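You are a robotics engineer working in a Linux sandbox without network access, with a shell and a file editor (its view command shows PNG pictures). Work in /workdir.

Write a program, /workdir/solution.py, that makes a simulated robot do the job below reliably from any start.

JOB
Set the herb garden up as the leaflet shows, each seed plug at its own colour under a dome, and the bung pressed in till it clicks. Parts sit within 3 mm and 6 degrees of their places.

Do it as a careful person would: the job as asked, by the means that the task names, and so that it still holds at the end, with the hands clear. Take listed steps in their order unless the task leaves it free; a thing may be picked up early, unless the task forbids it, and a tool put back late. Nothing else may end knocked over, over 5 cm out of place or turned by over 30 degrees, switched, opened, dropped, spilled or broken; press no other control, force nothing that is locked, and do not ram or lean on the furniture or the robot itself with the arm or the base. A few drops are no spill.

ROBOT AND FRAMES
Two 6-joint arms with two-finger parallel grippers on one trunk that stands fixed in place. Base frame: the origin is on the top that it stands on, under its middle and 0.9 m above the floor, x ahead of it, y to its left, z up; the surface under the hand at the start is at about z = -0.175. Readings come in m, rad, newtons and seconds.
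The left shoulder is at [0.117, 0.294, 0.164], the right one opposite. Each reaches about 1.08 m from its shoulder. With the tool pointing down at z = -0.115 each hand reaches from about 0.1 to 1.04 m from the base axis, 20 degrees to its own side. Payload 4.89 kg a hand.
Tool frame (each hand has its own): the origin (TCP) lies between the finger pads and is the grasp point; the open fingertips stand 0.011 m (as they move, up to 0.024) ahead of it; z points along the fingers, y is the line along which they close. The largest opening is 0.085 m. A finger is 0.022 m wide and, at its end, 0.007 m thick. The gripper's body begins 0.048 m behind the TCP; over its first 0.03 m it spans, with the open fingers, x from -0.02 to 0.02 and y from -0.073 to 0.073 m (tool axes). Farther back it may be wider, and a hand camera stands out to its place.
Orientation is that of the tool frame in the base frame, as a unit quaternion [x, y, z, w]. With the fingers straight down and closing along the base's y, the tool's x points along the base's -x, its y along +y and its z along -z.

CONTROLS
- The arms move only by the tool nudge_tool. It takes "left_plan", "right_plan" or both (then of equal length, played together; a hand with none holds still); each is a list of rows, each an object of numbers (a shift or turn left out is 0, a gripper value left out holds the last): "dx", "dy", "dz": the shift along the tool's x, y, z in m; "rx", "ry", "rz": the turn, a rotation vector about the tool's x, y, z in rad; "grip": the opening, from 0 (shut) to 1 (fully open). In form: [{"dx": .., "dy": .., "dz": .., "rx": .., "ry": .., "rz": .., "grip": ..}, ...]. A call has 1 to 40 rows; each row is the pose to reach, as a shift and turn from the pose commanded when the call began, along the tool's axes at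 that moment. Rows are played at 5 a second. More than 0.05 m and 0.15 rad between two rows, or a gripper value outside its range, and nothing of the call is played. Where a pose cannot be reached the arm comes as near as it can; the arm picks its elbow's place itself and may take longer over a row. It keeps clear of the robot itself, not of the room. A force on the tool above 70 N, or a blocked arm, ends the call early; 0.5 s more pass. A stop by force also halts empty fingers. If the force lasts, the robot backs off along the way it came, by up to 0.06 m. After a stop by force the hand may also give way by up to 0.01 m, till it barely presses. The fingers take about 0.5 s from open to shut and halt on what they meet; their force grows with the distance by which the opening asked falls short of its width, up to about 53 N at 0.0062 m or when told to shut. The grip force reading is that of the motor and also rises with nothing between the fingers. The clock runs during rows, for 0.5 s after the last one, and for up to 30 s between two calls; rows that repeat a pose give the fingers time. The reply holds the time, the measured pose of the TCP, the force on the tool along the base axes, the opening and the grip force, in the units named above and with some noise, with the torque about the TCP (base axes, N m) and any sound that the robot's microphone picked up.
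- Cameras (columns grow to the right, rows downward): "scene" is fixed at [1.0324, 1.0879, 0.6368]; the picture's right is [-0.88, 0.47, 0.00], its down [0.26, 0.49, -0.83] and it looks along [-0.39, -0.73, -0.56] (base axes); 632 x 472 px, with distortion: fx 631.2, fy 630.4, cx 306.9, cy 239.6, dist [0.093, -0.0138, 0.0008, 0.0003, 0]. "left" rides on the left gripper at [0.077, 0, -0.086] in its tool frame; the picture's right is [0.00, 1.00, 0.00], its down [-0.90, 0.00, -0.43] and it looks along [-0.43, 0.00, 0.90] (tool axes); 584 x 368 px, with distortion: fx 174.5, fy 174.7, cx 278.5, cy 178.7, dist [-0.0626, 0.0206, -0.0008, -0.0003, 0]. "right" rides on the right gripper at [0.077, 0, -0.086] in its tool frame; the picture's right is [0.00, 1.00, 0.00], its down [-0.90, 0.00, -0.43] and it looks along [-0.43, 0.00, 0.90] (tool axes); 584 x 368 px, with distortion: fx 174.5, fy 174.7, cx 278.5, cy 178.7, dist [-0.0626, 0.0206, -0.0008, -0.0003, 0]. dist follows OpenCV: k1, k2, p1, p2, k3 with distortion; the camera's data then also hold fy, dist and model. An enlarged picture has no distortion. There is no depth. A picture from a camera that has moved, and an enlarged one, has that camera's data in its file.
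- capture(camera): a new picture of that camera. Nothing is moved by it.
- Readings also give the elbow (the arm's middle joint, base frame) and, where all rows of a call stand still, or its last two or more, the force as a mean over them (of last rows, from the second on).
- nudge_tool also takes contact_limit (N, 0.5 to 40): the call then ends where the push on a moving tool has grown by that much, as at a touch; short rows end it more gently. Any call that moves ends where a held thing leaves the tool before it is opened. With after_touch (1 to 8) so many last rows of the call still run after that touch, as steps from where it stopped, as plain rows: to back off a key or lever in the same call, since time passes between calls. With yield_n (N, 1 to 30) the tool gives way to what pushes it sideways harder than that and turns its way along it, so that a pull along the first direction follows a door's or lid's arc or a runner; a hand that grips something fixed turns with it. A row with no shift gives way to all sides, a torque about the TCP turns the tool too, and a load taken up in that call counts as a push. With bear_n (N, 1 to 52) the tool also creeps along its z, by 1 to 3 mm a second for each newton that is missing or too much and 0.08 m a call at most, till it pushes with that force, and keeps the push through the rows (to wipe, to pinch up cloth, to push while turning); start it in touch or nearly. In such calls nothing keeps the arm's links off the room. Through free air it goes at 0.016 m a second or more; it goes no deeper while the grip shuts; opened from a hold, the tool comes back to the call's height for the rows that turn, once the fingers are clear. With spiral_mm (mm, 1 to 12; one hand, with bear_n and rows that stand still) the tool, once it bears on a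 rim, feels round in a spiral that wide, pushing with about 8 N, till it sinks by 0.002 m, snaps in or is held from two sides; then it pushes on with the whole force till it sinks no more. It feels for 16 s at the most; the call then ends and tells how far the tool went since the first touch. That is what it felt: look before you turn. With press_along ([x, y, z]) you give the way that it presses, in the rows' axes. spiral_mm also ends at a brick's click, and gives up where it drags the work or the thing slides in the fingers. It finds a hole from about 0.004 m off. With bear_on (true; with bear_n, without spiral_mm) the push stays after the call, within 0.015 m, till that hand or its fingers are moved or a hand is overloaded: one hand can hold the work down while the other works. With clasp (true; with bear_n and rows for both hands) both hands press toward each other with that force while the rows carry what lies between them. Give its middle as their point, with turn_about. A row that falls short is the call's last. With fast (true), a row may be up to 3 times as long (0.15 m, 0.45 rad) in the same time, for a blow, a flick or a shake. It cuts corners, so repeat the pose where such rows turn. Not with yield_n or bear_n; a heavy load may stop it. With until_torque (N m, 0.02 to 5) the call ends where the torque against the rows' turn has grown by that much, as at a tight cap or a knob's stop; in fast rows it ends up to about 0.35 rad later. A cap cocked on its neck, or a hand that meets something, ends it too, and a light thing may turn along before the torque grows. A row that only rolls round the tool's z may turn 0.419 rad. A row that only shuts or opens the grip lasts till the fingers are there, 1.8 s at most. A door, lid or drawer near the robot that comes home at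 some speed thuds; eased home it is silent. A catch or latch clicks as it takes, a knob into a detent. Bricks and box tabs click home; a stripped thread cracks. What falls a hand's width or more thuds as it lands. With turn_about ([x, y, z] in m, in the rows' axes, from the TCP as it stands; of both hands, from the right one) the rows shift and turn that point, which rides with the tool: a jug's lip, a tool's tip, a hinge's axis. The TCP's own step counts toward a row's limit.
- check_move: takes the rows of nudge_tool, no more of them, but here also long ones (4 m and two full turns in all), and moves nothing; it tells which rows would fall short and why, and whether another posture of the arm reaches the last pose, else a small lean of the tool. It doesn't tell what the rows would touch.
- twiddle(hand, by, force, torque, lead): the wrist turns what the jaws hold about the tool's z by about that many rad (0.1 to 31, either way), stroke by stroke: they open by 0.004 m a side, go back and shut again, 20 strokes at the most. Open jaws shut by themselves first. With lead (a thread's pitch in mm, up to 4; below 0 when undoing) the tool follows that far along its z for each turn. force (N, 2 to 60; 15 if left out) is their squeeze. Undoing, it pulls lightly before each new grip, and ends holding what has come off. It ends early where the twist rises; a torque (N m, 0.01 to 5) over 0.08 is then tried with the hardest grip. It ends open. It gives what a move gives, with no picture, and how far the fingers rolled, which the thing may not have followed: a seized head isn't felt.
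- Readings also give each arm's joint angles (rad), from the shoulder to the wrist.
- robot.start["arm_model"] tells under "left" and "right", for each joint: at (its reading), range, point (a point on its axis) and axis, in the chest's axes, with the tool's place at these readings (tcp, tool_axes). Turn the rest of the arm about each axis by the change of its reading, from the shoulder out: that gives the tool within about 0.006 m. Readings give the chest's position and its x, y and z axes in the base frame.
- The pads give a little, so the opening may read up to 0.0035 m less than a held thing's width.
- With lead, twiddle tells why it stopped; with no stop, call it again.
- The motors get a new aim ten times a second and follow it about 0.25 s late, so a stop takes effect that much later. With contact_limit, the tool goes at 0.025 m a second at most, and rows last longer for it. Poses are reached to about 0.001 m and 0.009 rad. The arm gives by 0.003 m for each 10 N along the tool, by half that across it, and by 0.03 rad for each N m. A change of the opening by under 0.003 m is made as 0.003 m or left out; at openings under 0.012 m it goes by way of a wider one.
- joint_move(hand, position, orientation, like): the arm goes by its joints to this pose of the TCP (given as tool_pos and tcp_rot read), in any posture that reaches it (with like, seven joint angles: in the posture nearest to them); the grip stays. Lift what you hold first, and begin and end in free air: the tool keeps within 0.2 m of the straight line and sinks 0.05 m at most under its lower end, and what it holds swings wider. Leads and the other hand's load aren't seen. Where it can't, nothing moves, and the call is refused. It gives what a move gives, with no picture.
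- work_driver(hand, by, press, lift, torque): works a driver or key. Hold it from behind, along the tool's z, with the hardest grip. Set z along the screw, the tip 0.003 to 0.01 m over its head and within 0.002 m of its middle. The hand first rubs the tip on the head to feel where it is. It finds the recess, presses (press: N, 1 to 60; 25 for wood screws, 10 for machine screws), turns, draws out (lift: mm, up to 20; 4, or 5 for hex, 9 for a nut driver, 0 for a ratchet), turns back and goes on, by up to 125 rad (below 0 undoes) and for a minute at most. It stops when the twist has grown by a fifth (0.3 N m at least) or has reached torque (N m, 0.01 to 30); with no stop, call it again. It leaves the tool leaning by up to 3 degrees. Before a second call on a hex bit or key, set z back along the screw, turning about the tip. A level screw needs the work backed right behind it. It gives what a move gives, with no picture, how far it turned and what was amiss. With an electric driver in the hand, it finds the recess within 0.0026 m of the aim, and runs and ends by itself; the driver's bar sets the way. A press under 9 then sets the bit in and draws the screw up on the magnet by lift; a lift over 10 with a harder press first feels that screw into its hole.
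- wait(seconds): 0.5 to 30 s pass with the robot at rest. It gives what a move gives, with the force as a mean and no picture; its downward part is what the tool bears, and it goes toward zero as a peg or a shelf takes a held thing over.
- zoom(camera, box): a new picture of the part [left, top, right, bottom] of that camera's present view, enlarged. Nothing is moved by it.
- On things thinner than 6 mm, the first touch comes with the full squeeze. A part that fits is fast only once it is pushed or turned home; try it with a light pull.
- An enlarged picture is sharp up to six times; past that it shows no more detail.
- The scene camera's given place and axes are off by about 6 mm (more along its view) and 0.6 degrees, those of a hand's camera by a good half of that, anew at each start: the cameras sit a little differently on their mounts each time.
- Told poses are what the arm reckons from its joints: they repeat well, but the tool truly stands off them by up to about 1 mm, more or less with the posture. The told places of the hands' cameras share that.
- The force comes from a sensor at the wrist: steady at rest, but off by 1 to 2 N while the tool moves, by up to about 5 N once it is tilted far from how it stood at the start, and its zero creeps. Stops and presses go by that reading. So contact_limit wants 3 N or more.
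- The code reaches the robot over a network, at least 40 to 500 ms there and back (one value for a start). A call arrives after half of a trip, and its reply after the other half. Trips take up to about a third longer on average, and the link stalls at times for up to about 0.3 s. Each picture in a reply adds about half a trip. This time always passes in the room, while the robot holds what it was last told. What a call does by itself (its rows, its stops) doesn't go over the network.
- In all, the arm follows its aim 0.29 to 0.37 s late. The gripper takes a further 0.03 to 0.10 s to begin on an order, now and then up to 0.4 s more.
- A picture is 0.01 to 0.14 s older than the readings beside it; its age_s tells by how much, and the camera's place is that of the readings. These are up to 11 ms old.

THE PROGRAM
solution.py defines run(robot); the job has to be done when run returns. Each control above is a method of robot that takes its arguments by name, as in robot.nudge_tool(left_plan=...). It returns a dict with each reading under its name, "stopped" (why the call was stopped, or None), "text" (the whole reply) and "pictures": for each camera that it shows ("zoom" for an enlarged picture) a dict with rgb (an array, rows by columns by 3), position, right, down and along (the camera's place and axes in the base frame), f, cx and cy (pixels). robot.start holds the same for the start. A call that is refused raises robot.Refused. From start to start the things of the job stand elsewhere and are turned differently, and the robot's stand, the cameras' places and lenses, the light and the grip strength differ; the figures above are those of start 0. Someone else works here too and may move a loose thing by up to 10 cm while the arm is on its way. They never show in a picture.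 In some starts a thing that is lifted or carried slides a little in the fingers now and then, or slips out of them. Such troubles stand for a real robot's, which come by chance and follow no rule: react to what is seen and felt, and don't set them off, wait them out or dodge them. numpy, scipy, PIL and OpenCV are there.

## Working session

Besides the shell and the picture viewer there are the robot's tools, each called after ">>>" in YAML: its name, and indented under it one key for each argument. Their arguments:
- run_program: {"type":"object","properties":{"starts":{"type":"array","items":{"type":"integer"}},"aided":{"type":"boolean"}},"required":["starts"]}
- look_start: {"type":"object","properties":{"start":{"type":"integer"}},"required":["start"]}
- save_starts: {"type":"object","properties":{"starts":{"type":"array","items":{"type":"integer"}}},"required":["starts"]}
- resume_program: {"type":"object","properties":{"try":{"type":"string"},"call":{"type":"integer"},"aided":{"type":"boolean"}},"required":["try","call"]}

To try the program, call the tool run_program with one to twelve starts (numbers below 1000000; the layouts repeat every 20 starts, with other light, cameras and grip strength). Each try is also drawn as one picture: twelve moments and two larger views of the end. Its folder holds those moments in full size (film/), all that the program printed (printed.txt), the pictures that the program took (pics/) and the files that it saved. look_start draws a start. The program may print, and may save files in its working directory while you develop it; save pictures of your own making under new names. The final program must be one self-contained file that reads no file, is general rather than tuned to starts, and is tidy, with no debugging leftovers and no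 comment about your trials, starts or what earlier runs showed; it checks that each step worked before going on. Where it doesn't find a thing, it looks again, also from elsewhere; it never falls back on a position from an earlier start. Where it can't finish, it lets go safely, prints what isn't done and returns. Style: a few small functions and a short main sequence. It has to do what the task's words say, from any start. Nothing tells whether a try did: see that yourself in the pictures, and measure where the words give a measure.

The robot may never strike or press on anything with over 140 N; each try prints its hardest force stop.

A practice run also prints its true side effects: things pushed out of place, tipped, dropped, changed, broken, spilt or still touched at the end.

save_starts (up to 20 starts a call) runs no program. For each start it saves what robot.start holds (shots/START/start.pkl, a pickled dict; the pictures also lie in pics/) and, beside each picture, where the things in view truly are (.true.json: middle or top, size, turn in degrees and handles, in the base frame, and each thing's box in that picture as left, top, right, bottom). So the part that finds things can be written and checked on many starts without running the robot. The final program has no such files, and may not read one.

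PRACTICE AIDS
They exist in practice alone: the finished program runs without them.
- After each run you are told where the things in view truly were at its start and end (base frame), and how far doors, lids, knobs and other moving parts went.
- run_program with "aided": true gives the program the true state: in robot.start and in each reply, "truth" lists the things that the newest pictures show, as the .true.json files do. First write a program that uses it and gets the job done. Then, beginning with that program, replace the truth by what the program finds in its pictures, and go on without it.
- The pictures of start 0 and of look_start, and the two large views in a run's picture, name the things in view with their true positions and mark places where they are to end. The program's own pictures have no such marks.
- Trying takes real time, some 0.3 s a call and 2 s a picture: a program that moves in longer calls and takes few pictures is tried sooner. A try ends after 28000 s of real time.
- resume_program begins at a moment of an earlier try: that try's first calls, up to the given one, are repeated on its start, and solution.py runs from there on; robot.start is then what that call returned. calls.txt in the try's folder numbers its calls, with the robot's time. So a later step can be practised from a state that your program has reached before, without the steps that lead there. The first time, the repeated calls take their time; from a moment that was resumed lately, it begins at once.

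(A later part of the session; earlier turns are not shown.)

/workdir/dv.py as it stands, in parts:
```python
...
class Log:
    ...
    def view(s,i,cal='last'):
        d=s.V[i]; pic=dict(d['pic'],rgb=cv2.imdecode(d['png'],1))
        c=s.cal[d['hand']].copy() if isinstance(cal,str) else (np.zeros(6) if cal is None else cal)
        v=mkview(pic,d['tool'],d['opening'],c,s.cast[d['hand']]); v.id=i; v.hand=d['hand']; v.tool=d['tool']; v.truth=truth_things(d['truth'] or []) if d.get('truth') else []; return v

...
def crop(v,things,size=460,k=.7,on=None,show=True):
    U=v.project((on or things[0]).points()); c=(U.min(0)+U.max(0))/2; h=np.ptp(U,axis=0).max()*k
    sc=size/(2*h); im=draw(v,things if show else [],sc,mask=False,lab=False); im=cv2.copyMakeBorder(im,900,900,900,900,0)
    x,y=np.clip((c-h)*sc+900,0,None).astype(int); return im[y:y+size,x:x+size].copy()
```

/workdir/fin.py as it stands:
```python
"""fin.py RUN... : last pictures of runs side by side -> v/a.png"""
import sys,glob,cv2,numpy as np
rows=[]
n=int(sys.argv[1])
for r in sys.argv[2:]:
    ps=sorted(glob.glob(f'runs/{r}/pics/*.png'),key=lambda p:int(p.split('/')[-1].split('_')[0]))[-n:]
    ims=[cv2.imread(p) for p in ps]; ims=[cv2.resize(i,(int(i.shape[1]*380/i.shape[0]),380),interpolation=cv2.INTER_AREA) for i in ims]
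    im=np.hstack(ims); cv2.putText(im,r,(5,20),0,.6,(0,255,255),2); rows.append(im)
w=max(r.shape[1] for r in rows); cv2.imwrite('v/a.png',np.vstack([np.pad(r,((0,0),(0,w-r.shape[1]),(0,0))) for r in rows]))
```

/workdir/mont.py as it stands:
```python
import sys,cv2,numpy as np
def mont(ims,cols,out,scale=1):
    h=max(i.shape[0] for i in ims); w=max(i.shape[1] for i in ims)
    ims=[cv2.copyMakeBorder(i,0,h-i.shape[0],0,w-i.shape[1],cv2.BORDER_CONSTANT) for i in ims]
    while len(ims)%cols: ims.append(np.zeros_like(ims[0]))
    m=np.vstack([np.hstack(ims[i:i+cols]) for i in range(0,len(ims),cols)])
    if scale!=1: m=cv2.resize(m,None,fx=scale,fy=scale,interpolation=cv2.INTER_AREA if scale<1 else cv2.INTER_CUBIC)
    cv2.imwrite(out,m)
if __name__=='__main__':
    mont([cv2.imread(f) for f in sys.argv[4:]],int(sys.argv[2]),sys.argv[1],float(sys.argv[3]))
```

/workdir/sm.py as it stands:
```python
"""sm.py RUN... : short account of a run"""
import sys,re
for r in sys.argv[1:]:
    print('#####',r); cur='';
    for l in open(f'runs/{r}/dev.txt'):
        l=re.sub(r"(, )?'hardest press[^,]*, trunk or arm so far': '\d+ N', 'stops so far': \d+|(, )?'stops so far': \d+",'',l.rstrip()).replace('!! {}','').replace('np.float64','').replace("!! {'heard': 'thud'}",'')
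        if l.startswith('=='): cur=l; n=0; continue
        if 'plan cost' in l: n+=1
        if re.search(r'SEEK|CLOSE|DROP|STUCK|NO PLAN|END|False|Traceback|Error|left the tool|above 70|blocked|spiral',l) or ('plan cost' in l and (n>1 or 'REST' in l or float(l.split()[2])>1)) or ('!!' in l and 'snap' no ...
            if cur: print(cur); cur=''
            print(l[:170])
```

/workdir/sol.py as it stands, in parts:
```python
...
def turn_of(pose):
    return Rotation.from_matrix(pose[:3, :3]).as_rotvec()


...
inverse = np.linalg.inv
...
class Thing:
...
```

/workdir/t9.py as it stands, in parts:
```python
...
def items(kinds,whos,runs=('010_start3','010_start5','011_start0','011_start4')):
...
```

View /workdir/v/a.png

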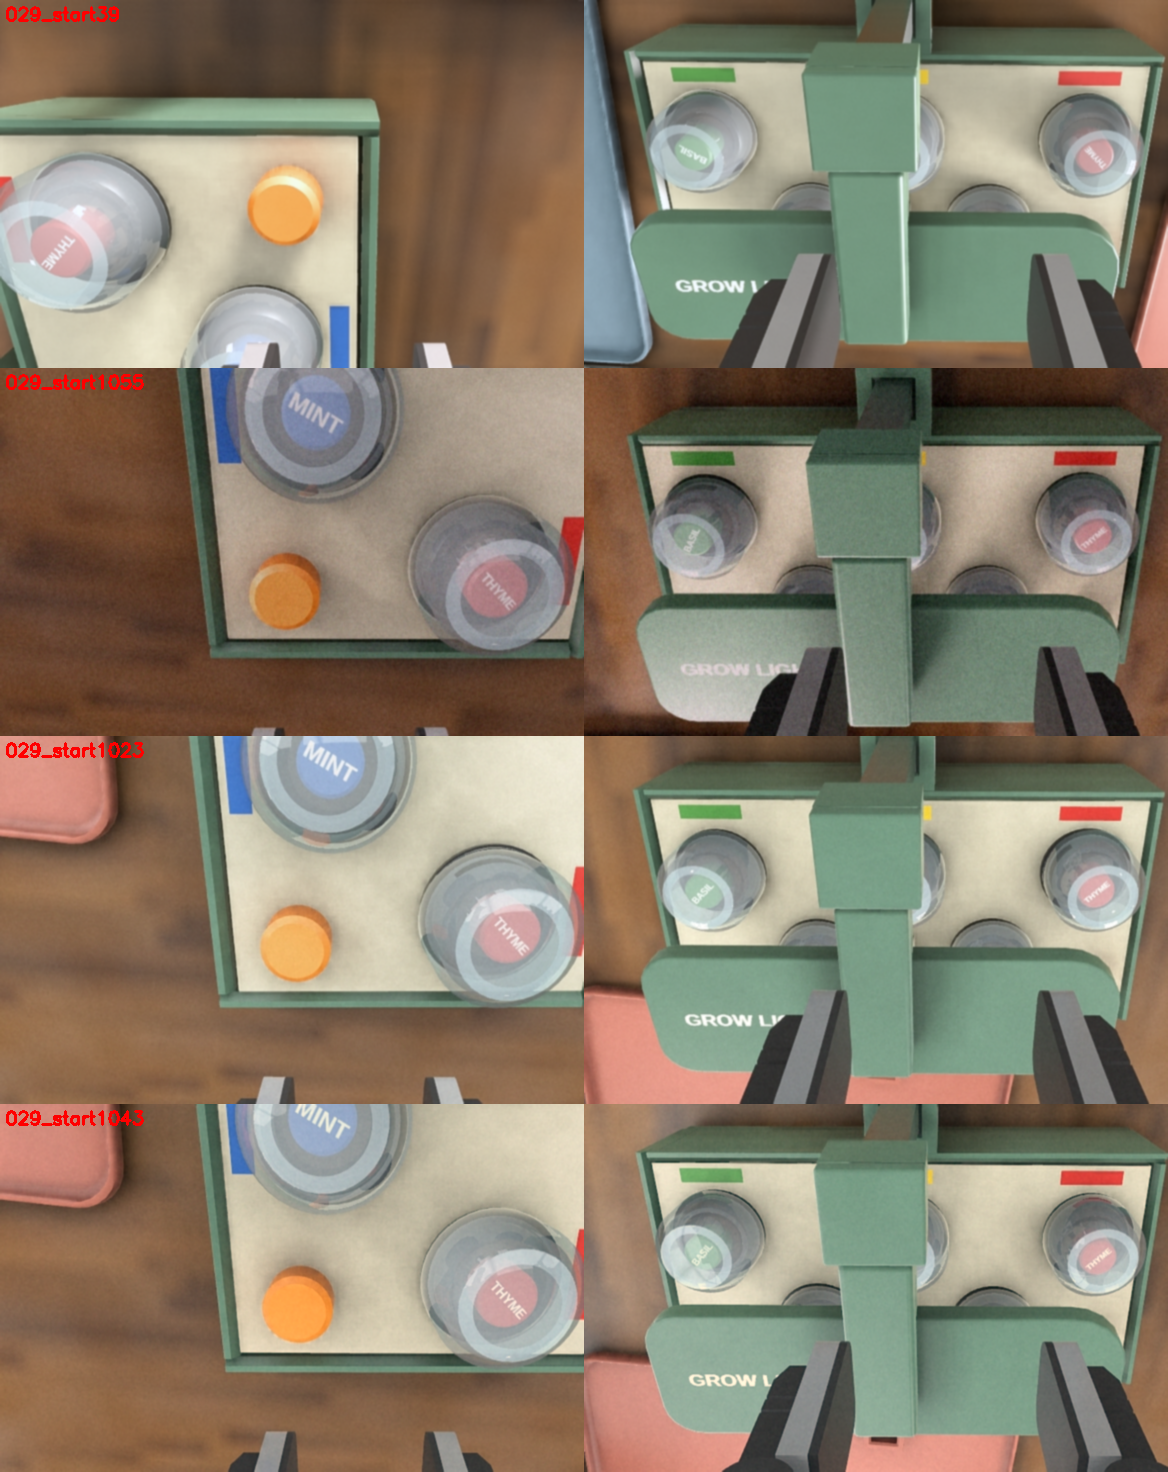

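>>> run_program:
  starts: [20,21,22,24]

```text
start 20: the program ran to its end; ended at 1051 s after 478 calls; force stops 0; side effects: none; picture: runs/030_start20/film.png
truly, at the start (base frame, m): herb garden tank middle [0.534, 0.047, -0.14], turned 63.0 degrees; little water pump middle [0.637, -0.155, -0.149], turned 90.0 degrees; planting deck middle [0.435, -0.255, -0.158], turned 90.0 degrees; black net cup middle [0.404, 0.259, -0.15], turned 90.0 degrees; basil seed plug middle [0.478, 0.387, -0.144], turned 90.0 degrees; clear sprouting dome middle [0.404, 0.451, -0.154], turned 90.0 degrees; black net cup middle [0.404, 0.387, -0.15], turned 90.0 degrees; chive seed plug middle [0.794, 0.311, -0.148], turned 115.0 degrees; clear sprouting dome middle [0.478, 0.259, -0.154], turned 90.0 degrees; black net cup middle [0.478, 0.323, -0.15], turned 90.0 degrees; dill seed plug middle [0.404, 0.323, -0.144], turned 90.0 degrees; clear sprouting dome middle [0.552, 0.387, -0.154], turned 90.0 degrees; black net cup middle [0.478, 0.451, -0.15], turned 90.0 degrees; mint seed plug middle [0.602, 0.333, -0.144], turned 104.0 degrees; clear sprouting dome middle [0.626, 0.259, -0.154], turned 90.0 degrees; black net cup middle [0.552, 0.259, -0.15], turned 90.0 degrees
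truly, at the end (base frame, m): herb garden tank middle [0.534, 0.047, -0.14], turned 63.0 degrees; little water pump middle [0.521, -0.015, -0.141], turned 79.0 degrees; planting deck middle [0.549, 0.04, -0.1], turned 63.0 degrees; black net cup middle [0.552, -0.013, -0.116], turned 63.0 degrees; basil seed plug middle [0.486, -0.032, -0.106], turned 48.0 degrees; clear sprouting dome middle [0.487, -0.032, -0.087], turned 33.0 degrees; black net cup middle [0.486, -0.032, -0.116], turned -13.0 degrees; chive seed plug middle [0.553, -0.013, -0.106], turned 88.0 degrees; clear sprouting dome middle [0.552, -0.014, -0.087], turned -12.0 degrees; black net cup middle [0.528, 0.051, -0.116], turned 63.0 degrees; dill seed plug middle [0.528, 0.051, -0.106], turned 63.0 degrees; clear sprouting dome middle [0.528, 0.051, -0.087], turned 47.0 degrees; black net cup middle [0.594, 0.069, -0.116], turned 34.0 degrees; mint seed plug middle [0.594, 0.069, -0.106], turned 77.0 degrees; clear sprouting dome middle [0.571, 0.133, -0.087], turned 78.0 degrees; black net cup middle [0.57, 0.133, -0.116], turned 123.0 degrees
real 1797 s cpu 190 s

start 21: the program ran to its end; ended at 1225 s after 526 calls; force stops 0; side effects: none; picture: runs/030_start21/film.png
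truly, at the start (base frame, m): herb garden tank middle [0.553, -0.049, -0.14], turned 73.0 degrees; little water pump middle [0.615, -0.258, -0.149], turned 94.0 degrees; planting deck middle [0.42, -0.371, -0.158], turned 94.0 degrees; black net cup middle [0.404, 0.159, -0.15], turned 90.0 degrees; basil seed plug middle [0.478, 0.287, -0.144], turned 90.0 degrees; clear sprouting dome middle [0.404, 0.351, -0.154], turned 90.0 degrees; black net cup middle [0.404, 0.287, -0.15], turned 90.0 degrees; chive seed plug middle [0.604, 0.26, -0.144], turned 124.0 degrees; clear sprouting dome middle [0.478, 0.159, -0.154], turned 90.0 degrees; black net cup middle [0.478, 0.223, -0.15], turned 90.0 degrees; dill seed plug middle [0.404, 0.223, -0.144], turned 90.0 degrees; clear sprouting dome middle [0.552, 0.287, -0.154], turned 90.0 degrees; black net cup middle [0.478, 0.351, -0.15], turned 90.0 degrees; mint seed plug middle [0.552, 0.223, -0.144], turned 90.0 degrees; clear sprouting dome middle [0.626, 0.159, -0.154], turned 90.0 degrees; black net cup middle [0.552, 0.159, -0.15], turned 90.0 degrees
truly, at the end (base frame, m): herb garden tank middle [0.554, -0.049, -0.14], turned 73.0 degrees; little water pump middle [0.551, -0.112, -0.141], turned 45.0 degrees; planting deck middle [0.569, -0.054, -0.1], turned 73.0 degrees; black net cup middle [0.608, -0.018, -0.116], turned 75.0 degrees; basil seed plug middle [0.52, -0.137, -0.106], turned 43.0 degrees; clear sprouting dome middle [0.52, -0.137, -0.087], turned 43.0 degrees; black net cup middle [0.573, 0.04, -0.116], turned 6.0 degrees; chive seed plug middle [0.582, -0.107, -0.106], turned 93.0 degrees; clear sprouting dome middle [0.582, -0.107, -0.087], turned 14.0 degrees; black net cup middle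 [0.547, -0.048, -0.116], turned 79.0 degrees; dill seed plug middle [0.547, -0.047, -0.106], turned 77.0 degrees; clear sprouting dome middle [0.574, 0.04, -0.087], turned 74.0 degrees; black net cup middle [0.52, -0.137, -0.116], turned -3.0 degrees; mint seed plug middle [0.608, -0.019, -0.106], turned 58.0 degrees; clear sprouting dome middle [0.608, -0.019, -0.087], turned 0.0 degrees; black net cup middle [0.582, -0.107, -0.116], turned 76.0 degrees
real 2084 s cpu 256 s

start 22: the program ran to its end; ended at 1021 s after 473 calls; force stops 0; side effects: none; picture: runs/030_start22/film.png
truly, at the start (base frame, m): herb garden tank middle [0.583, 0.003, -0.14], turned 94.0 degrees; little water pump middle [0.622, -0.181, -0.149], turned 91.0 degrees; planting deck middle [0.422, -0.285, -0.158], turned 91.0 degrees; black net cup middle [0.404, 0.209, -0.15], turned 90.0 degrees; basil seed plug middle [0.478, 0.337, -0.144], turned 90.0 degrees; clear sprouting dome middle [0.404, 0.401, -0.154], turned 90.0 degrees; black net cup middle [0.404, 0.337, -0.15], turned 90.0 degrees; chive seed plug middle [0.784, 0.289, -0.148], turned 100.0 degrees; clear sprouting dome middle [0.478, 0.209, -0.154], turned 90.0 degrees; black net cup middle [0.478, 0.273, -0.15], turned 90.0 degrees; dill seed plug middle [0.404, 0.273, -0.144], turned 90.0 degrees; clear sprouting dome middle [0.552, 0.337, -0.154], turned 90.0 degrees; black net cup middle [0.478, 0.401, -0.15], turned 90.0 degrees; mint seed plug middle [0.552, 0.273, -0.144], turned 90.0 degrees; clear sprouting dome middle [0.626, 0.209, -0.154], turned 90.0 degrees; black net cup middle [0.552, 0.209, -0.15], turned 90.0 degrees
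truly, at the end (base frame, m): herb garden tank middle [0.583, 0.003, -0.14], turned 94.0 degrees; little water pump middle [0.604, -0.057, -0.141], turned 66.0 degrees; planting deck middle [0.599, 0.004, -0.1], turned 94.0 degrees; black net cup middle [0.629, -0.041, -0.116], turned 81.0 degrees; basil seed plug middle [0.583, -0.091, -0.106], turned 64.0 degrees; clear sprouting dome middle [0.576, 0.001, -0.087], turned 49.0 degrees; black net cup middle [0.569, 0.093, -0.116], turned 18.0 degrees; chive seed plug middle [0.629, -0.041, -0.106], turned 75.0 degrees; clear sprouting dome middle [0.623, 0.051, -0.087], turned 20.0 degrees; black net cup middle [0.575, 0.002, -0.116], turned 64.0 degrees; dill seed plug middle [0.576, 0.001, -0.106], turned 64.0 degrees; clear sprouting dome middle [0.569, 0.093, -0.087], turned 65.0 degrees; black net cup middle [0.583, -0.09, -0.116], turned 18.0 degrees; mint seed plug middle [0.623, 0.052, -0.106], turned 64.0 degrees; clear sprouting dome middle [0.629, -0.042, -0.087], turned 19.0 degrees; black net cup middle [0.623, 0.052, -0.116], turned 81.0 degrees
real 1727 s cpu 190 s

start 24: the program ran to its end; ended at 1376 s after 550 calls; force stops 0; side effects: none; picture: runs/030_start24/film.png
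truly, at the start (base frame, m): herb garden tank middle [0.569, 0.087, -0.14], turned 163.0 degrees; little water pump middle [0.621, -0.142, -0.149], turned 90.0 degrees; planting deck middle [0.418, -0.241, -0.158], turned 90.0 degrees; black net cup middle [0.404, 0.259, -0.15], turned 90.0 degrees; basil seed plug middle [0.478, 0.387, -0.144], turned 90.0 degrees; clear sprouting dome middle [0.404, 0.451, -0.154], turned 90.0 degrees; black net cup middle [0.404, 0.387, -0.15], turned 90.0 degrees; chive seed plug middle [0.782, 0.291, -0.148], turned -6.0 degrees; clear sprouting dome middle [0.478, 0.259, -0.154], turned 90.0 degrees; black net cup middle [0.478, 0.323, -0.15], turned 90.0 degrees; dill seed plug middle [0.404, 0.323, -0.144], turned 90.0 degrees; clear sprouting dome middle [0.552, 0.387, -0.154], turned 90.0 degrees; black net cup middle [0.478, 0.451, -0.15], turned 90.0 degrees; mint seed plug middle [0.552, 0.323, -0.144], turned 90.0 degrees; clear sprouting dome middle [0.626, 0.259, -0.154], turned 90.0 degrees; black net cup middle [0.552, 0.259, -0.15], turned 90.0 degrees
truly, at the end (base frame, m): herb garden tank middle [0.569, 0.087, -0.14], turned 163.0 degrees; little water pump middle [0.631, 0.085, -0.141], turned -19.0 degrees; planting deck middle [0.574, 0.103, -0.1], turned 163.0 degrees; black net cup middle [0.626, 0.114, -0.116], turned 63.0 degrees; basil seed plug middle [0.655, 0.052, -0.106], turned 58.0 degrees; clear sprouting dome middle [0.567, 0.079, -0.087], turned -2.0 degrees; black net cup middle [0.655, 0.053, -0.116], turned 55.0 degrees; chive seed plug middle [0.627, 0.114, -0.106], turned -102.0 degrees; clear sprouting dome middle [0.48, 0.107, -0.087], turned 43.0 degrees; black net cup middle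 [0.567, 0.079, -0.116], turned 72.0 degrees; dill seed plug middle [0.567, 0.079, -0.106], turned 71.0 degrees; clear sprouting dome middle [0.626, 0.114, -0.087], turned 57.0 degrees; black net cup middle [0.538, 0.14, -0.116], turned 43.0 degrees; mint seed plug middle [0.538, 0.141, -0.106], turned 73.0 degrees; clear sprouting dome middle [0.538, 0.14, -0.087], turned 73.0 degrees; black net cup middle [0.48, 0.107, -0.116], turned 72.0 degrees
real 2230 s cpu 289 s
```

```bash
cd /workdir && python sm.py 030_start20 030_start21 030_start22 030_start24; grep -c snap runs/030*/dev.txt; python fin.py 2 030_start20 030_start21 030_start22 030_start24
```

```text
##### 030_start20
== lamp (0, 0, 125) cpu 188 call 448
END t 1051 tank (549.4 38.8 -174.9) y63 t0.0
##### 030_start21
== pump (-60, 0, 12) cpu 80 call 48
  plan cost 0.24 right (614.5 -258.7 -173.1) y0 t0.0 tool [616.2 -255.9 -129.2] y60 l10 of 1
  plan cost 0.90 right (584.5 -260.4 -173.5) y0 t0.0 tool [598.4 -260.4 -133.1] y-0 l46 of 1 REST [749.2 -168.9 -134.5] y-45 l46
  SEEK 0 pump [20, 21] [738.8 -160.9 -153.9] t2 0.71 | [741.6 -163.4 -158.1] t157 0.63
    CLOSE 1 pump [22, 23] [739.3 -160.6 -153.8] t1 0.73 | [739.3 -160.6 -153.8] t1 0.73
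  plan cost 0.09 right (738.9 -160.9 -175.3) y-45 t1.4 tool [739.7 -160.3 -132.9] y15 l1 of 1
  sits pump True in tank (-60.8 0.8 12.0) y0 t0.0
== deck (0, 0, 62) cpu 123 call 100
  #110 t321 right  [447.9 -369.7 -47.0] F [-0.7 -0.3 0.1] open 5.2 0.0 the held thing left the tool
  SEEK 2 deck [29, 30] [422.0 -372.9 -158.5] t0 0.87 | [422.0 -372.9 -158.4] t0 0.87
    CLOSE 3 deck [31, 32] [421.6 -372.8 -158.5] t0 0.85 | [421.6 -372.8 -158.5] t0 0.85
  plan cost 0.02 right (421.6 -372.8 -171.2) y93 t0.2 tool [450.5 -371.0 -137.6] y3 l-0 of 1
  sits deck True in tank (-0.0 0.0 62.0) y0 t0.0
== dome (0, 0, 32.5) cpu 215 call 359
  #378 t924 left bear_n=10 spiral_mm=3 [549.1 -47.6 -76.8] F [0.5 3.2 7.1] open 45.2 34.6  !! {'the left tool went since the first touch': [-0.0002, 0.0005, -0.0006]}
== lamp (0, 0, 125) cpu 251 call 495
END t 1225 tank (568.4 -54.4 -174.8) y73 t0.0
##### 030_start22
== pump (-60, 0, 12) cpu 79 call 48
  #64 t190 right bear_n=10 spiral_mm=3 [608.7 -54.8 -120.6] F [0.0 0.8 1.0] open 32.0 24.7 it sank and bears again, or is held from two sides !! {'the right tool went sin
== lamp (0, 0, 125) cpu 188 call 443
END t 1020 tank (599.2 3.5 -174.9) y94 t0.0
##### 030_start24
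== pump (-60, 0, 12) cpu 87 call 76
  SEEK 0 pump [28, 29] [594.8 -146.1 -157.3] t157 0.61 | [588.4 -150.6 -148.3] t8 0.58
    CLOSE 1 pump [30, 31] [590.2 -149.4 -149.2] t0 0.67 | [591.2 -149.2 -148.9] t3 0.66
  plan cost 0.66 right (590.1 -149.4 -170.7) y0 t0.4 tool [595.1 -154.2 -125.7] y135 l-20 of 1
  sits pump True in tank (-59.3 0.3 12.0) y-0 t0.0
== purple (0, 0, 3) cpu 178 call 300
  SEEK 2 purple [65, 66] [782.2 291.3 -147.7] t0 0.73 | [782.2 291.3 -147.7] t0 0.72
    CLOSE 3 purple [67, 68] [782.5 291.8 -147.6] t1 0.77 | [782.4 291.9 -147.6] t0 0.76
  plan cost 0.08 left (782.8 291.6 -174.8) y154 t0.9 tool [782.0 292.2 -108.4] y79 l0 of 1
  sits purple True in tank (-47.2 -25.4 41.0) y-0 t0.0
== post (0, 83, 45) cpu 279 call 481
  #498 t1254 right bear_n=10 spiral_mm=3 [548.7 22.2 20.9] F [1.2 -1.9 7.5] open 16.0 37.5  !! {'the right tool went since the first touch': [-0.0024, -0.0005, -0.0002]}
  eased post False off [-2.1 -0.4 24.0]
== lamp (0, 0, 125) cpu 285 call 522
END t 1376 tank (574.3 102.9 -174.7) y163 t0.0
runs/030_start20/dev.txt:1
runs/030_start21/dev.txt:1
runs/030_start22/dev.txt:1
runs/030_start24/dev.txt:1
```

View /workdir/v/a.png

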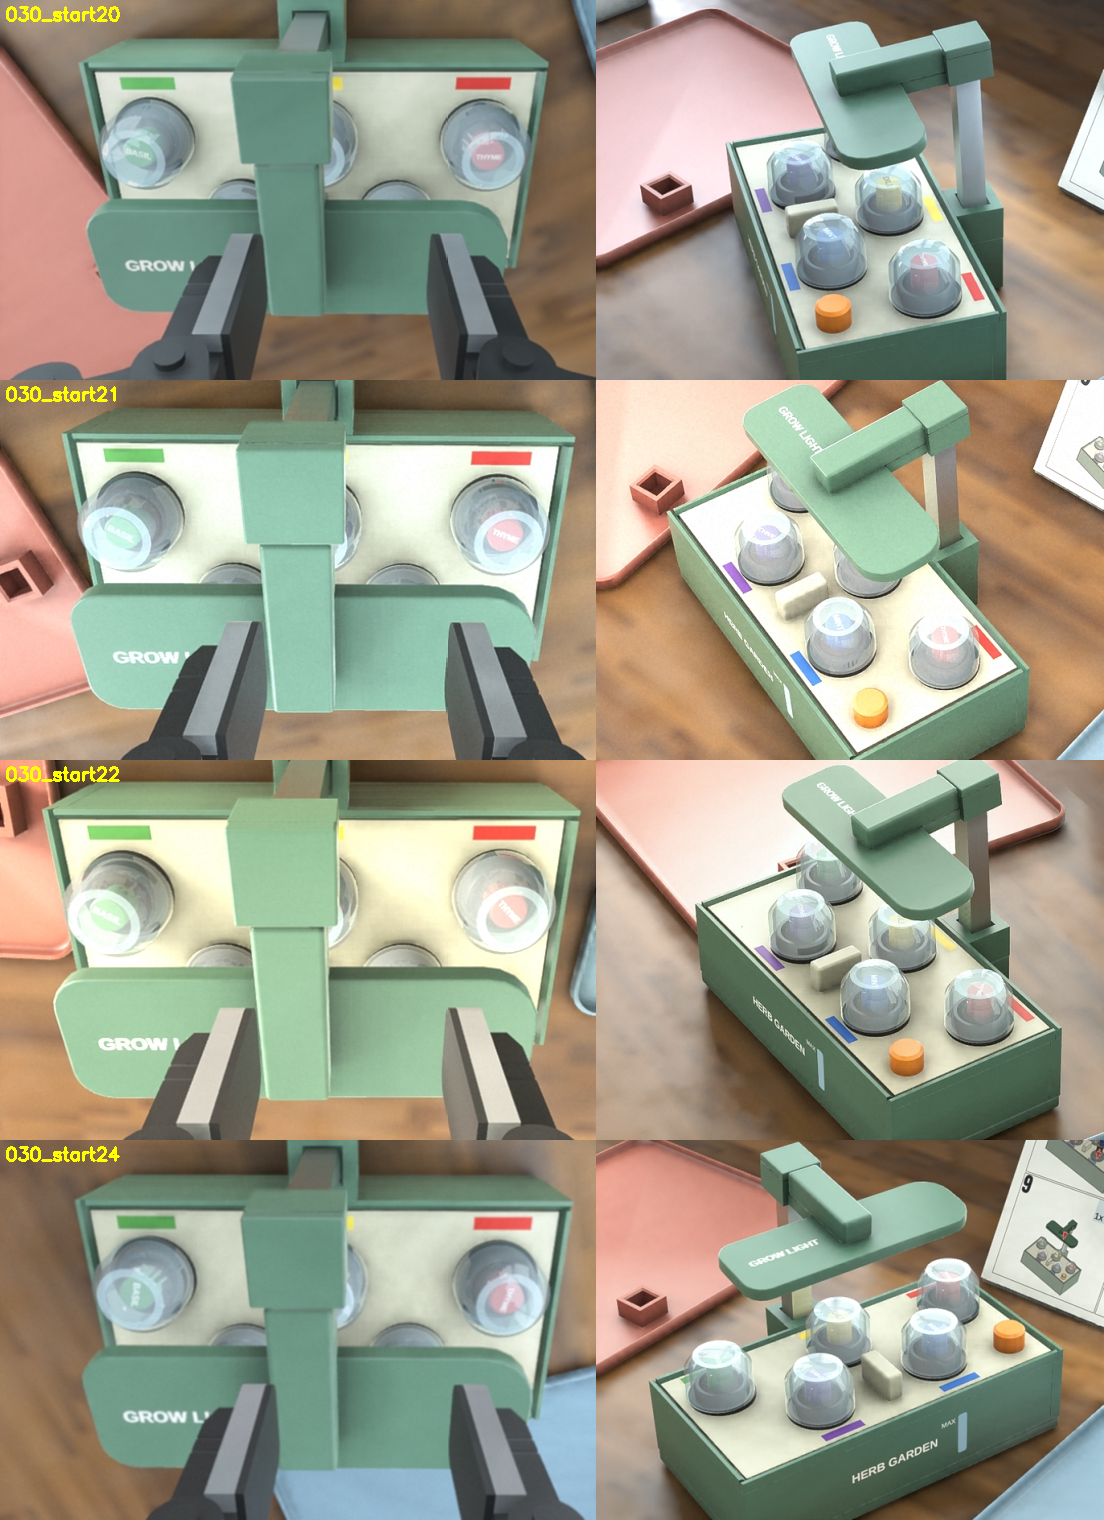

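```bash
cd /workdir && for k in post pump; do grep -H "hold $k\|eased $k" runs/02[2-9]*/dev.txt runs/03*/dev.txt | sed 's/runs\///; s/\/dev.txt: //; s/([^)]*) y[-0-9]* //' | awk '{if($2=="hold"){printf "%s ", (s==$1?"":$1); s=$1; $1="";$2="";$3=""; printf "%s |",$0} else {$1="";$2="";$3=""; print $0; s=""}}'; done; sed -n '1,/^== deck/p' runs/030_start24/dev.txt | sed "s/!! {'hardest.*//" | cut -c1-150 | grep -v "loose [cdgyrb]" | head -30
```

```text
022_start31    [103] t0.4 s0.62 moved [0.6 0.5 0.6] [0.3 0.3 -0.0] |   True off [0.1 -0.0 -1.6]
022_start32    [72] t0.8 s0.65 moved [0.6 0.6 -0.0] [-0.1 -0.5 -0.0] |   True off [0.1 0.4 -0.3]
022_start33    [72] t0.6 s0.64 moved [0.9 -0.1 0.6] [0.1 -0.5 0.0] |   True off [0.8 -0.4 -0.3]
022_start34    [72] t0.6 s0.68 moved [0.8 1.0 1.2] [-0.1 -0.5 -0.0] |   True off [1.0 0.4 -0.1]
023_start26    [75] t0.9 s0.66 moved [0.9 0.3 1.1] [-0.0 -0.6 -0.0] |   True off [0.6 0.2 0.7]
023_start28    [84] t0.4 s0.68 moved [0.1 0.2 1.2] [-0.1 0.0 0.0] |   True off [-0.1 0.5 -0.8]
023_start29    [78] t0.4 s0.61 moved [0.5 0.7 1.1] [-0.0 -0.4 0.0] |   True off [0.4 0.3 -0.4]
024_start30    [74] t0.5 s0.60 moved [1.0 0.1 0.8] [-0.2 -0.3 0.0] |   True off [0.0 -0.0 -0.1]
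024_start35    [73] t0.9 s0.71 moved [1.1 -0.4 0.3] [-0.1 -0.7 0.0] |   True off [0.2 0.0 1.0]
024_start36    [95] t0.6 s0.77 moved [0.3 1.5 0.8] [0.1 -0.7 -0.0] |   True off [0.5 -0.0 -0.3]
024_start71    [93] t2.0 s0.59 moved [-2.9 -0.9 2.2] [-0.1 -2.0 -0.0] |    [94] t0.3 s0.65 moved [0.7 0.3 0.6] [0.0 0.3 -0.0] |   True off [-0.7 -0.6 4.1]
025_start23    [73] t0.4 s0.74 moved [1.0 -0.1 0.5] [0.2 -0.6 -0.0] |   True off [0.6 0.4 0.1]
025_start38    [73] t0.6 s0.67 moved [-0.0 0.4 0.2] [-0.0 -0.3 -0.0] |   True off [0.1 0.1 -0.2]
025_start56    [97] t0.4 s0.72 moved [-0.0 0.4 0.7] [0.0 -0.2 -0.0] |   True off [0.2 0.2 0.4]
029_start1023    [74] t0.4 s0.65 moved [0.4 0.3 0.5] [-0.2 -0.3 0.0] |   True off [-0.0 0.3 0.0]
029_start1043    [80] t0.1 s0.72 moved [0.7 0.0 0.8] [0.0 -0.3 0.1] |   True off [0.6 0.1 0.1]
029_start1055    [77] t3.9 s0.60 moved [-7.1 -1.1 -0.1] [0.1 3.6 0.1] |   False off [-3.1 -0.6 23.0]
029_start1055    [79] t3.9 s0.69 moved [7.7 1.0 1.5] [0.1 -4.0 0.0] |   True off [0.5 0.3 -0.1]
029_start39    [73] t0.7 s0.70 moved [0.5 -0.1 0.5] [-0.1 -0.3 0.0] |    [74] t0.2 s0.68 moved [0.3 0.2 0.4] [-0.1 -0.2 0.0] |   True off [0.8 0.4 0.2]
030_start20    [74] t0.2 s0.68 moved [-0.8 -0.1 0.2] [0.2 0.3 -0.0] |   True off [0.8 0.3 -0.2]
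030_start21    [86] t0.6 s0.66 moved [0.1 0.8 0.9] [0.1 -0.4 -0.0] |   True off [-0.0 0.4 0.0]
030_start22    [73] t0.6 s0.75 moved [-0.0 -0.0 0.9] [-0.0 0.4 0.0] |   True off [0.2 0.1 -0.4]
030_start24    [94] t3.8 s0.65 moved [-2.7 -7.7 -1.2] [0.1 3.9 0.0] |   False off [-2.1 -0.4 24.0]
030_start24    [96] t2.8 s0.67 moved [2.4 5.5 1.2] [-0.2 -2.8 0.1] |   True off [-0.2 -0.3 0.4]
022_start31    [22] t1.2 s0.68 moved [0.6 -0.4 0.2] [-1.3 0.6 -0.0] |   True off [0.1 -0.5 -0.8]
022_start32    [16] t0.6 s0.69 moved [0.2 -0.7 0.8] [-0.3 0.1 0.0] |   True off [0.2 -0.2 0.5]
022_start33    [16] t0.2 s0.67 moved [0.0 -0.4 0.8] [0.3 0.0 -0.0] |   True off [0.2 -0.2 -0.3]
022_start34    [16] t0.6 s0.67 moved [0.7 -0.1 1.7] [-0.4 -0.3 -0.0] |   True off [-0.1 0.4 -1.4]
023_start26    [18] t0.0 s0.65 moved [-0.6 0.4 1.8] [0.2 0.2 -0.0] |   True off [0.5 -0.5 -0.5]
023_start28    [20] t5.2 s0.59 moved [3.7 2.3 1.4] [-3.6 -3.9 0.0] |   True off [2.3 1.9 0.2]
023_start29    [20] t0.2 s0.64 moved [-0.4 -0.1 1.5] [0.1 0.2 0.0] |   True off [0.4 0.3 0.2]
023_start51    [24] t2.1 s0.64 moved [1.3 -0.9 0.4] [-1.6 -0.9 0.0] |   True off [0.7 -0.3 -1.5]
024_start30    [17] t0.6 s0.68 moved [0.8 0.3 0.7] [0.5 -0.5 0.0] |   True off [0.8 0.1 0.7]
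024_start35    [17] t0.5 s0.65 moved [1.1 0.2 1.5] [-0.4 -0.5 0.0] |   True off [0.5 0.1 -1.7]
024_start36    [17] t0.6 s0.68 moved [0.6 0.0 0.1] [0.3 -0.4 -0.0] |   True off [0.2 0.3 -0.2]
024_start71    [24] t1.6 s0.67 moved [0.6 -0.4 0.4] [-0.9 -0.9 -0.1] |   True off [0.2 0.3 -0.1]
025_start23    [17] t0.2 s0.67 moved [0.4 0.5 1.3] [0.2 -0.3 -0.0] |   True off [0.0 -0.0 -0.7]
025_start38    [17] t0.4 s0.67 moved [-0.5 0.1 0.7] [-0.1 -0.2 -0.0] |   True off [-0.1 -0.2 -1.2]
025_start56    [17] t2.0 s0.56 moved [1.1 0.9 0.5] [1.2 -1.2 0.0] |   True off [0.0 0.5 -1.9]
029_start1023    [17] t0.3 s0.69 moved [0.0 0.8 1.5] [0.2 -0.1 0.0] |   True off [0.4 0.2 -0.7]
029_start1043    [17] t0.4 s0.68 moved [0.4 0.5 0.7] [0.4 -0.3 -0.0] |   True off [0.2 -0.6 -0.7]
029_start1055    [17] t6.0 s0.53 moved [3.8 2.3 1.5] [-4.1 -4.4 -0.0] |   True off [3.5 2.7 1.0]
029_start39    [17] t3.5 s0.66 moved [2.2 1.1 0.5] [2.3 -2.2 -0.0] |   True off [0.8 0.3 -1.8]
030_start20    [17] t2.8 s0.69 moved [2.3 1.6 1.3] [1.9 -1.9 0.0] |   True off [0.6 0.4 -1.8]
030_start21    [25] t1.4 s0.67 moved [1.6 0.2 1.9] [1.6 -0.6 -0.0] |   True off [0.0 -0.1 0.2]
030_start22    [17] t3.6 s0.66 moved [2.8 1.1 0.5] [2.5 -2.3 -0.0] |   True off [1.3 -0.2 -1.7]
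030_start24    [33] t1.2 s0.64 moved [0.4 0.1 0.0] [1.0 1.0 -0.0] |   True off [-0.2 -0.1 1.0]
  cast [0.97 0.99 1.04] means [112, 121, 119, 121]
  fit true_camera tank [6, 7, 8, 9] (574.4 102.9 -175.3) y163 t0.0 s0.70 moved [-1.0 -2.6 4.0] [0.0 0.0 -0.5] cal [0.8 0.9 -2.1 -4.2 -4.1 3.9]
  cast [0.95 1.   1.05] means [122, 112, 114, 126]
  fit true_camera tank [10, 11, 12, 13] (574.2 103.1 -174.7) y163 t0.0 s0.66 moved [-0.2 0.2 0.6] [0.0 0.0 -0.1] cal [-1.0 -0.4 -3.4 4.0 -5.7 -0.1]
  fit survey leaflet [0, 1, 2, 3, 4, 5] (352.3 250.2 -175.6) y90 t59.3 s0.58 moved [0.1 -0.4 3.6] [-0.0 -0.7 -0.4] 
== pump (-60, 0, 12) cpu 87 call 76
  loose pump (620.7 -142.2 -172.2) y0 t0.0 0.38
  loose purple (782.6 291.7 -174.9) y0 t0.0 0.35
  loose lamp (501.1 -276.3 -170.8) y90 t0.0 0.57
  loose post (559.5 -141.3 -171.4) y-2 t0.0 0.63
  loose leaflet (352.3 250.2 -175.6) y90 t59.3 0.58
  loose lee (352.3 250.2 -175.6) y90 t0.0 0
  plan cost 0.60 right (620.7 -142.2 -172.2) y0 t0.0 tool [623.0 -139.8 -128.3] y45 l10 of 1 
  fit inspect pump [27] (621.3 -141.5 -173.0) y0 t0.0 s0.77 moved [0.6 0.7 -0.8] [0.0 0.0 0.0] 
  #83 t261 right contact_limit=4 [623.9 -139.7 -129.5] F [0.1 -1.0 0.7] open 41.3 0.1  
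  #84 t262 right  [624.0 -139.6 -129.6] F [-0.1 -0.9 0.5] open 27.2 0.1  
  #85 t264 right  [624.0 -139.6 -129.6] F [0.0 -1.1 0.5] open 41.3 0.0  
  fit recheck post [28, 29] (559.0 -141.5 -171.1) y1 t0.0 s0.69 moved [-0.5 -0.2 0.3] [0.0 0.0 3.0] 
  SEEK 0 pump [28, 29] [594.8 -146.1 -157.3] t157 0.61 | [588.4 -150.6 -148.3] t8 0.58
    CLOSE 1 pump [30, 31] [590.2 -149.4 -149.2] t0 0.67 | [591.2 -149.2 -148.9] t3 0.66
  plan cost 0.66 right (590.1 -149.4 -170.7) y0 t0.4 tool [595.1 -154.2 -125.7] y135 l-20 of 1 
  fit inspect pump [32] (590.4 -150.1 -170.5) y0 t0.4 s0.66 moved [0.3 -0.7 0.2] [0.0 -0.0 0.0] 
  #103 t334 right contact_limit=4 [595.6 -155.1 -125.8] F [1.4 0.3 -0.7] open 41.3 0.0  
  #104 t336 right  [595.5 -155.2 -125.6] F [1.2 0.2 -0.6] open 32.0 35.1  
  hold pump [33] (631.9 85.4 -127.9) y-107 t1.2 s0.64 moved [0.4 0.1 0.0] [1.0 1.0 -0.0]
  #108 t346 right contact_limit=8 [625.9 83.1 -103.3] F [0.3 1.1 -1.5] open 32.0 35.3  
  #110 t350 right contact_limit=5 [625.9 82.7 -116.7] F [0.8 1.3 -0.4] open 32.0 35.5 touch 
  eased pump True off [-0.2 -0.1 1.0]
  #111 t352 right  [625.9 82.6 -116.7] F [0.8 1.1 -0.8] open 40.6 0.0  
  fit sits_right pump [34] (630.8 85.5 -163.0) y163 t0.8 s0.65 moved [-0.9 -0.2 -0.3] [0.5 -0.7 -0.0] 
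```

```bash
cd /workdir && cat > t35.py <<'E'
from dv import *
import os
ims=[]
for d in sorted(glob.glob('runs/02[2-9]_*')+glob.glob('runs/03*')):
    r=os.path.basename(d); L=Log(r); G={}
    for f in L.fits:
        if f['who']=='measure_hold' and f['kind'] in('post','lamp','deck','pump'): G.setdefault(f['views'][0],[]).append(f)
    for i,fs in G.items():
        e=fs[0]['first']; T=[np.degrees(np.linalg.norm(turn_of(inverse(e)@f['pose']))) for f in fs]; S=[f['score'] for f in fs]
        b=int(np.argmax(np.array(S)-np.radians(T)/2))
        if T[b]>2.5:
            print(r,fs[0]['kind'],i,' '.join(('*' if k==b else '')+'%.1f:%.2f'%(t,s) for k,(t,s) in enumerate(zip(T,S))))
            if fs[0]['kind'] in('post','pump') and len(ims)<12 and i not in(79,96):
                v=L.view(i); v.rgb=np.uint8(np.clip(v.image/255,0,1)**2*255); t0=Thing(fs[0]['kind'],e)
                ims+= [crop(v,[t0],380,.6,t0),crop(v,[Thing(t0.kind,fs[b]['pose'])],380,.6,t0)]
cv2.imwrite('v/a.png',np.vstack([np.hstack(ims[i:i+4]) for i in range(0,12,4)]))
E
python t35.py
```

```text
023_start28 pump 20 *5.4:0.59
023_start28 lamp 98 0.3:0.27 5.3:0.36 3.5:0.37 8.5:0.46 7.6:0.24 *11.5:0.49 11.1:0.24
024_start36 lamp 98 0.4:0.41 *3.0:0.49 4.1:0.44 8.2:0.43 9.0:0.46 10.8:0.38 11.1:0.44
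025_start38 deck 21 *2.8:0.75 3.3:0.75 2.3:0.59 6.3:0.52 7.9:0.37 9.6:0.45 11.1:0.34
029_start1055 pump 17 *6.0:0.53
029_start1055 post 77 0.4:0.50 1.2:0.42 *3.6:0.60 8.0:0.27 7.9:0.35 10.2:0.19 13.4:0.32
029_start1055 post 79 0.7:0.51 *4.0:0.69 0.8:0.55 6.4:0.45 8.8:0.39 9.5:0.32 11.7:0.36
029_start39 pump 17 *3.2:0.66
030_start20 pump 17 *2.7:0.69
030_start20 deck 21 *4.4:0.77 4.5:0.77 6.0:0.42 4.5:0.77 8.2:0.34 10.2:0.53 10.0:0.24
030_start21 lamp 89 0.1:0.38 *4.2:0.43 4.3:0.38 4.7:0.42 8.8:0.41 10.4:0.36 12.1:0.33
030_start22 pump 17 *3.4:0.66
030_start24 post 94 0.2:0.61 2.3:0.57 *3.9:0.65 6.5:0.36 7.4:0.38 12.1:0.23 14.7:0.27
030_start24 post 96 0.5:0.59 *2.9:0.67 3.6:0.57 7.2:0.35 8.0:0.47 12.3:0.29 11.5:0.34
```

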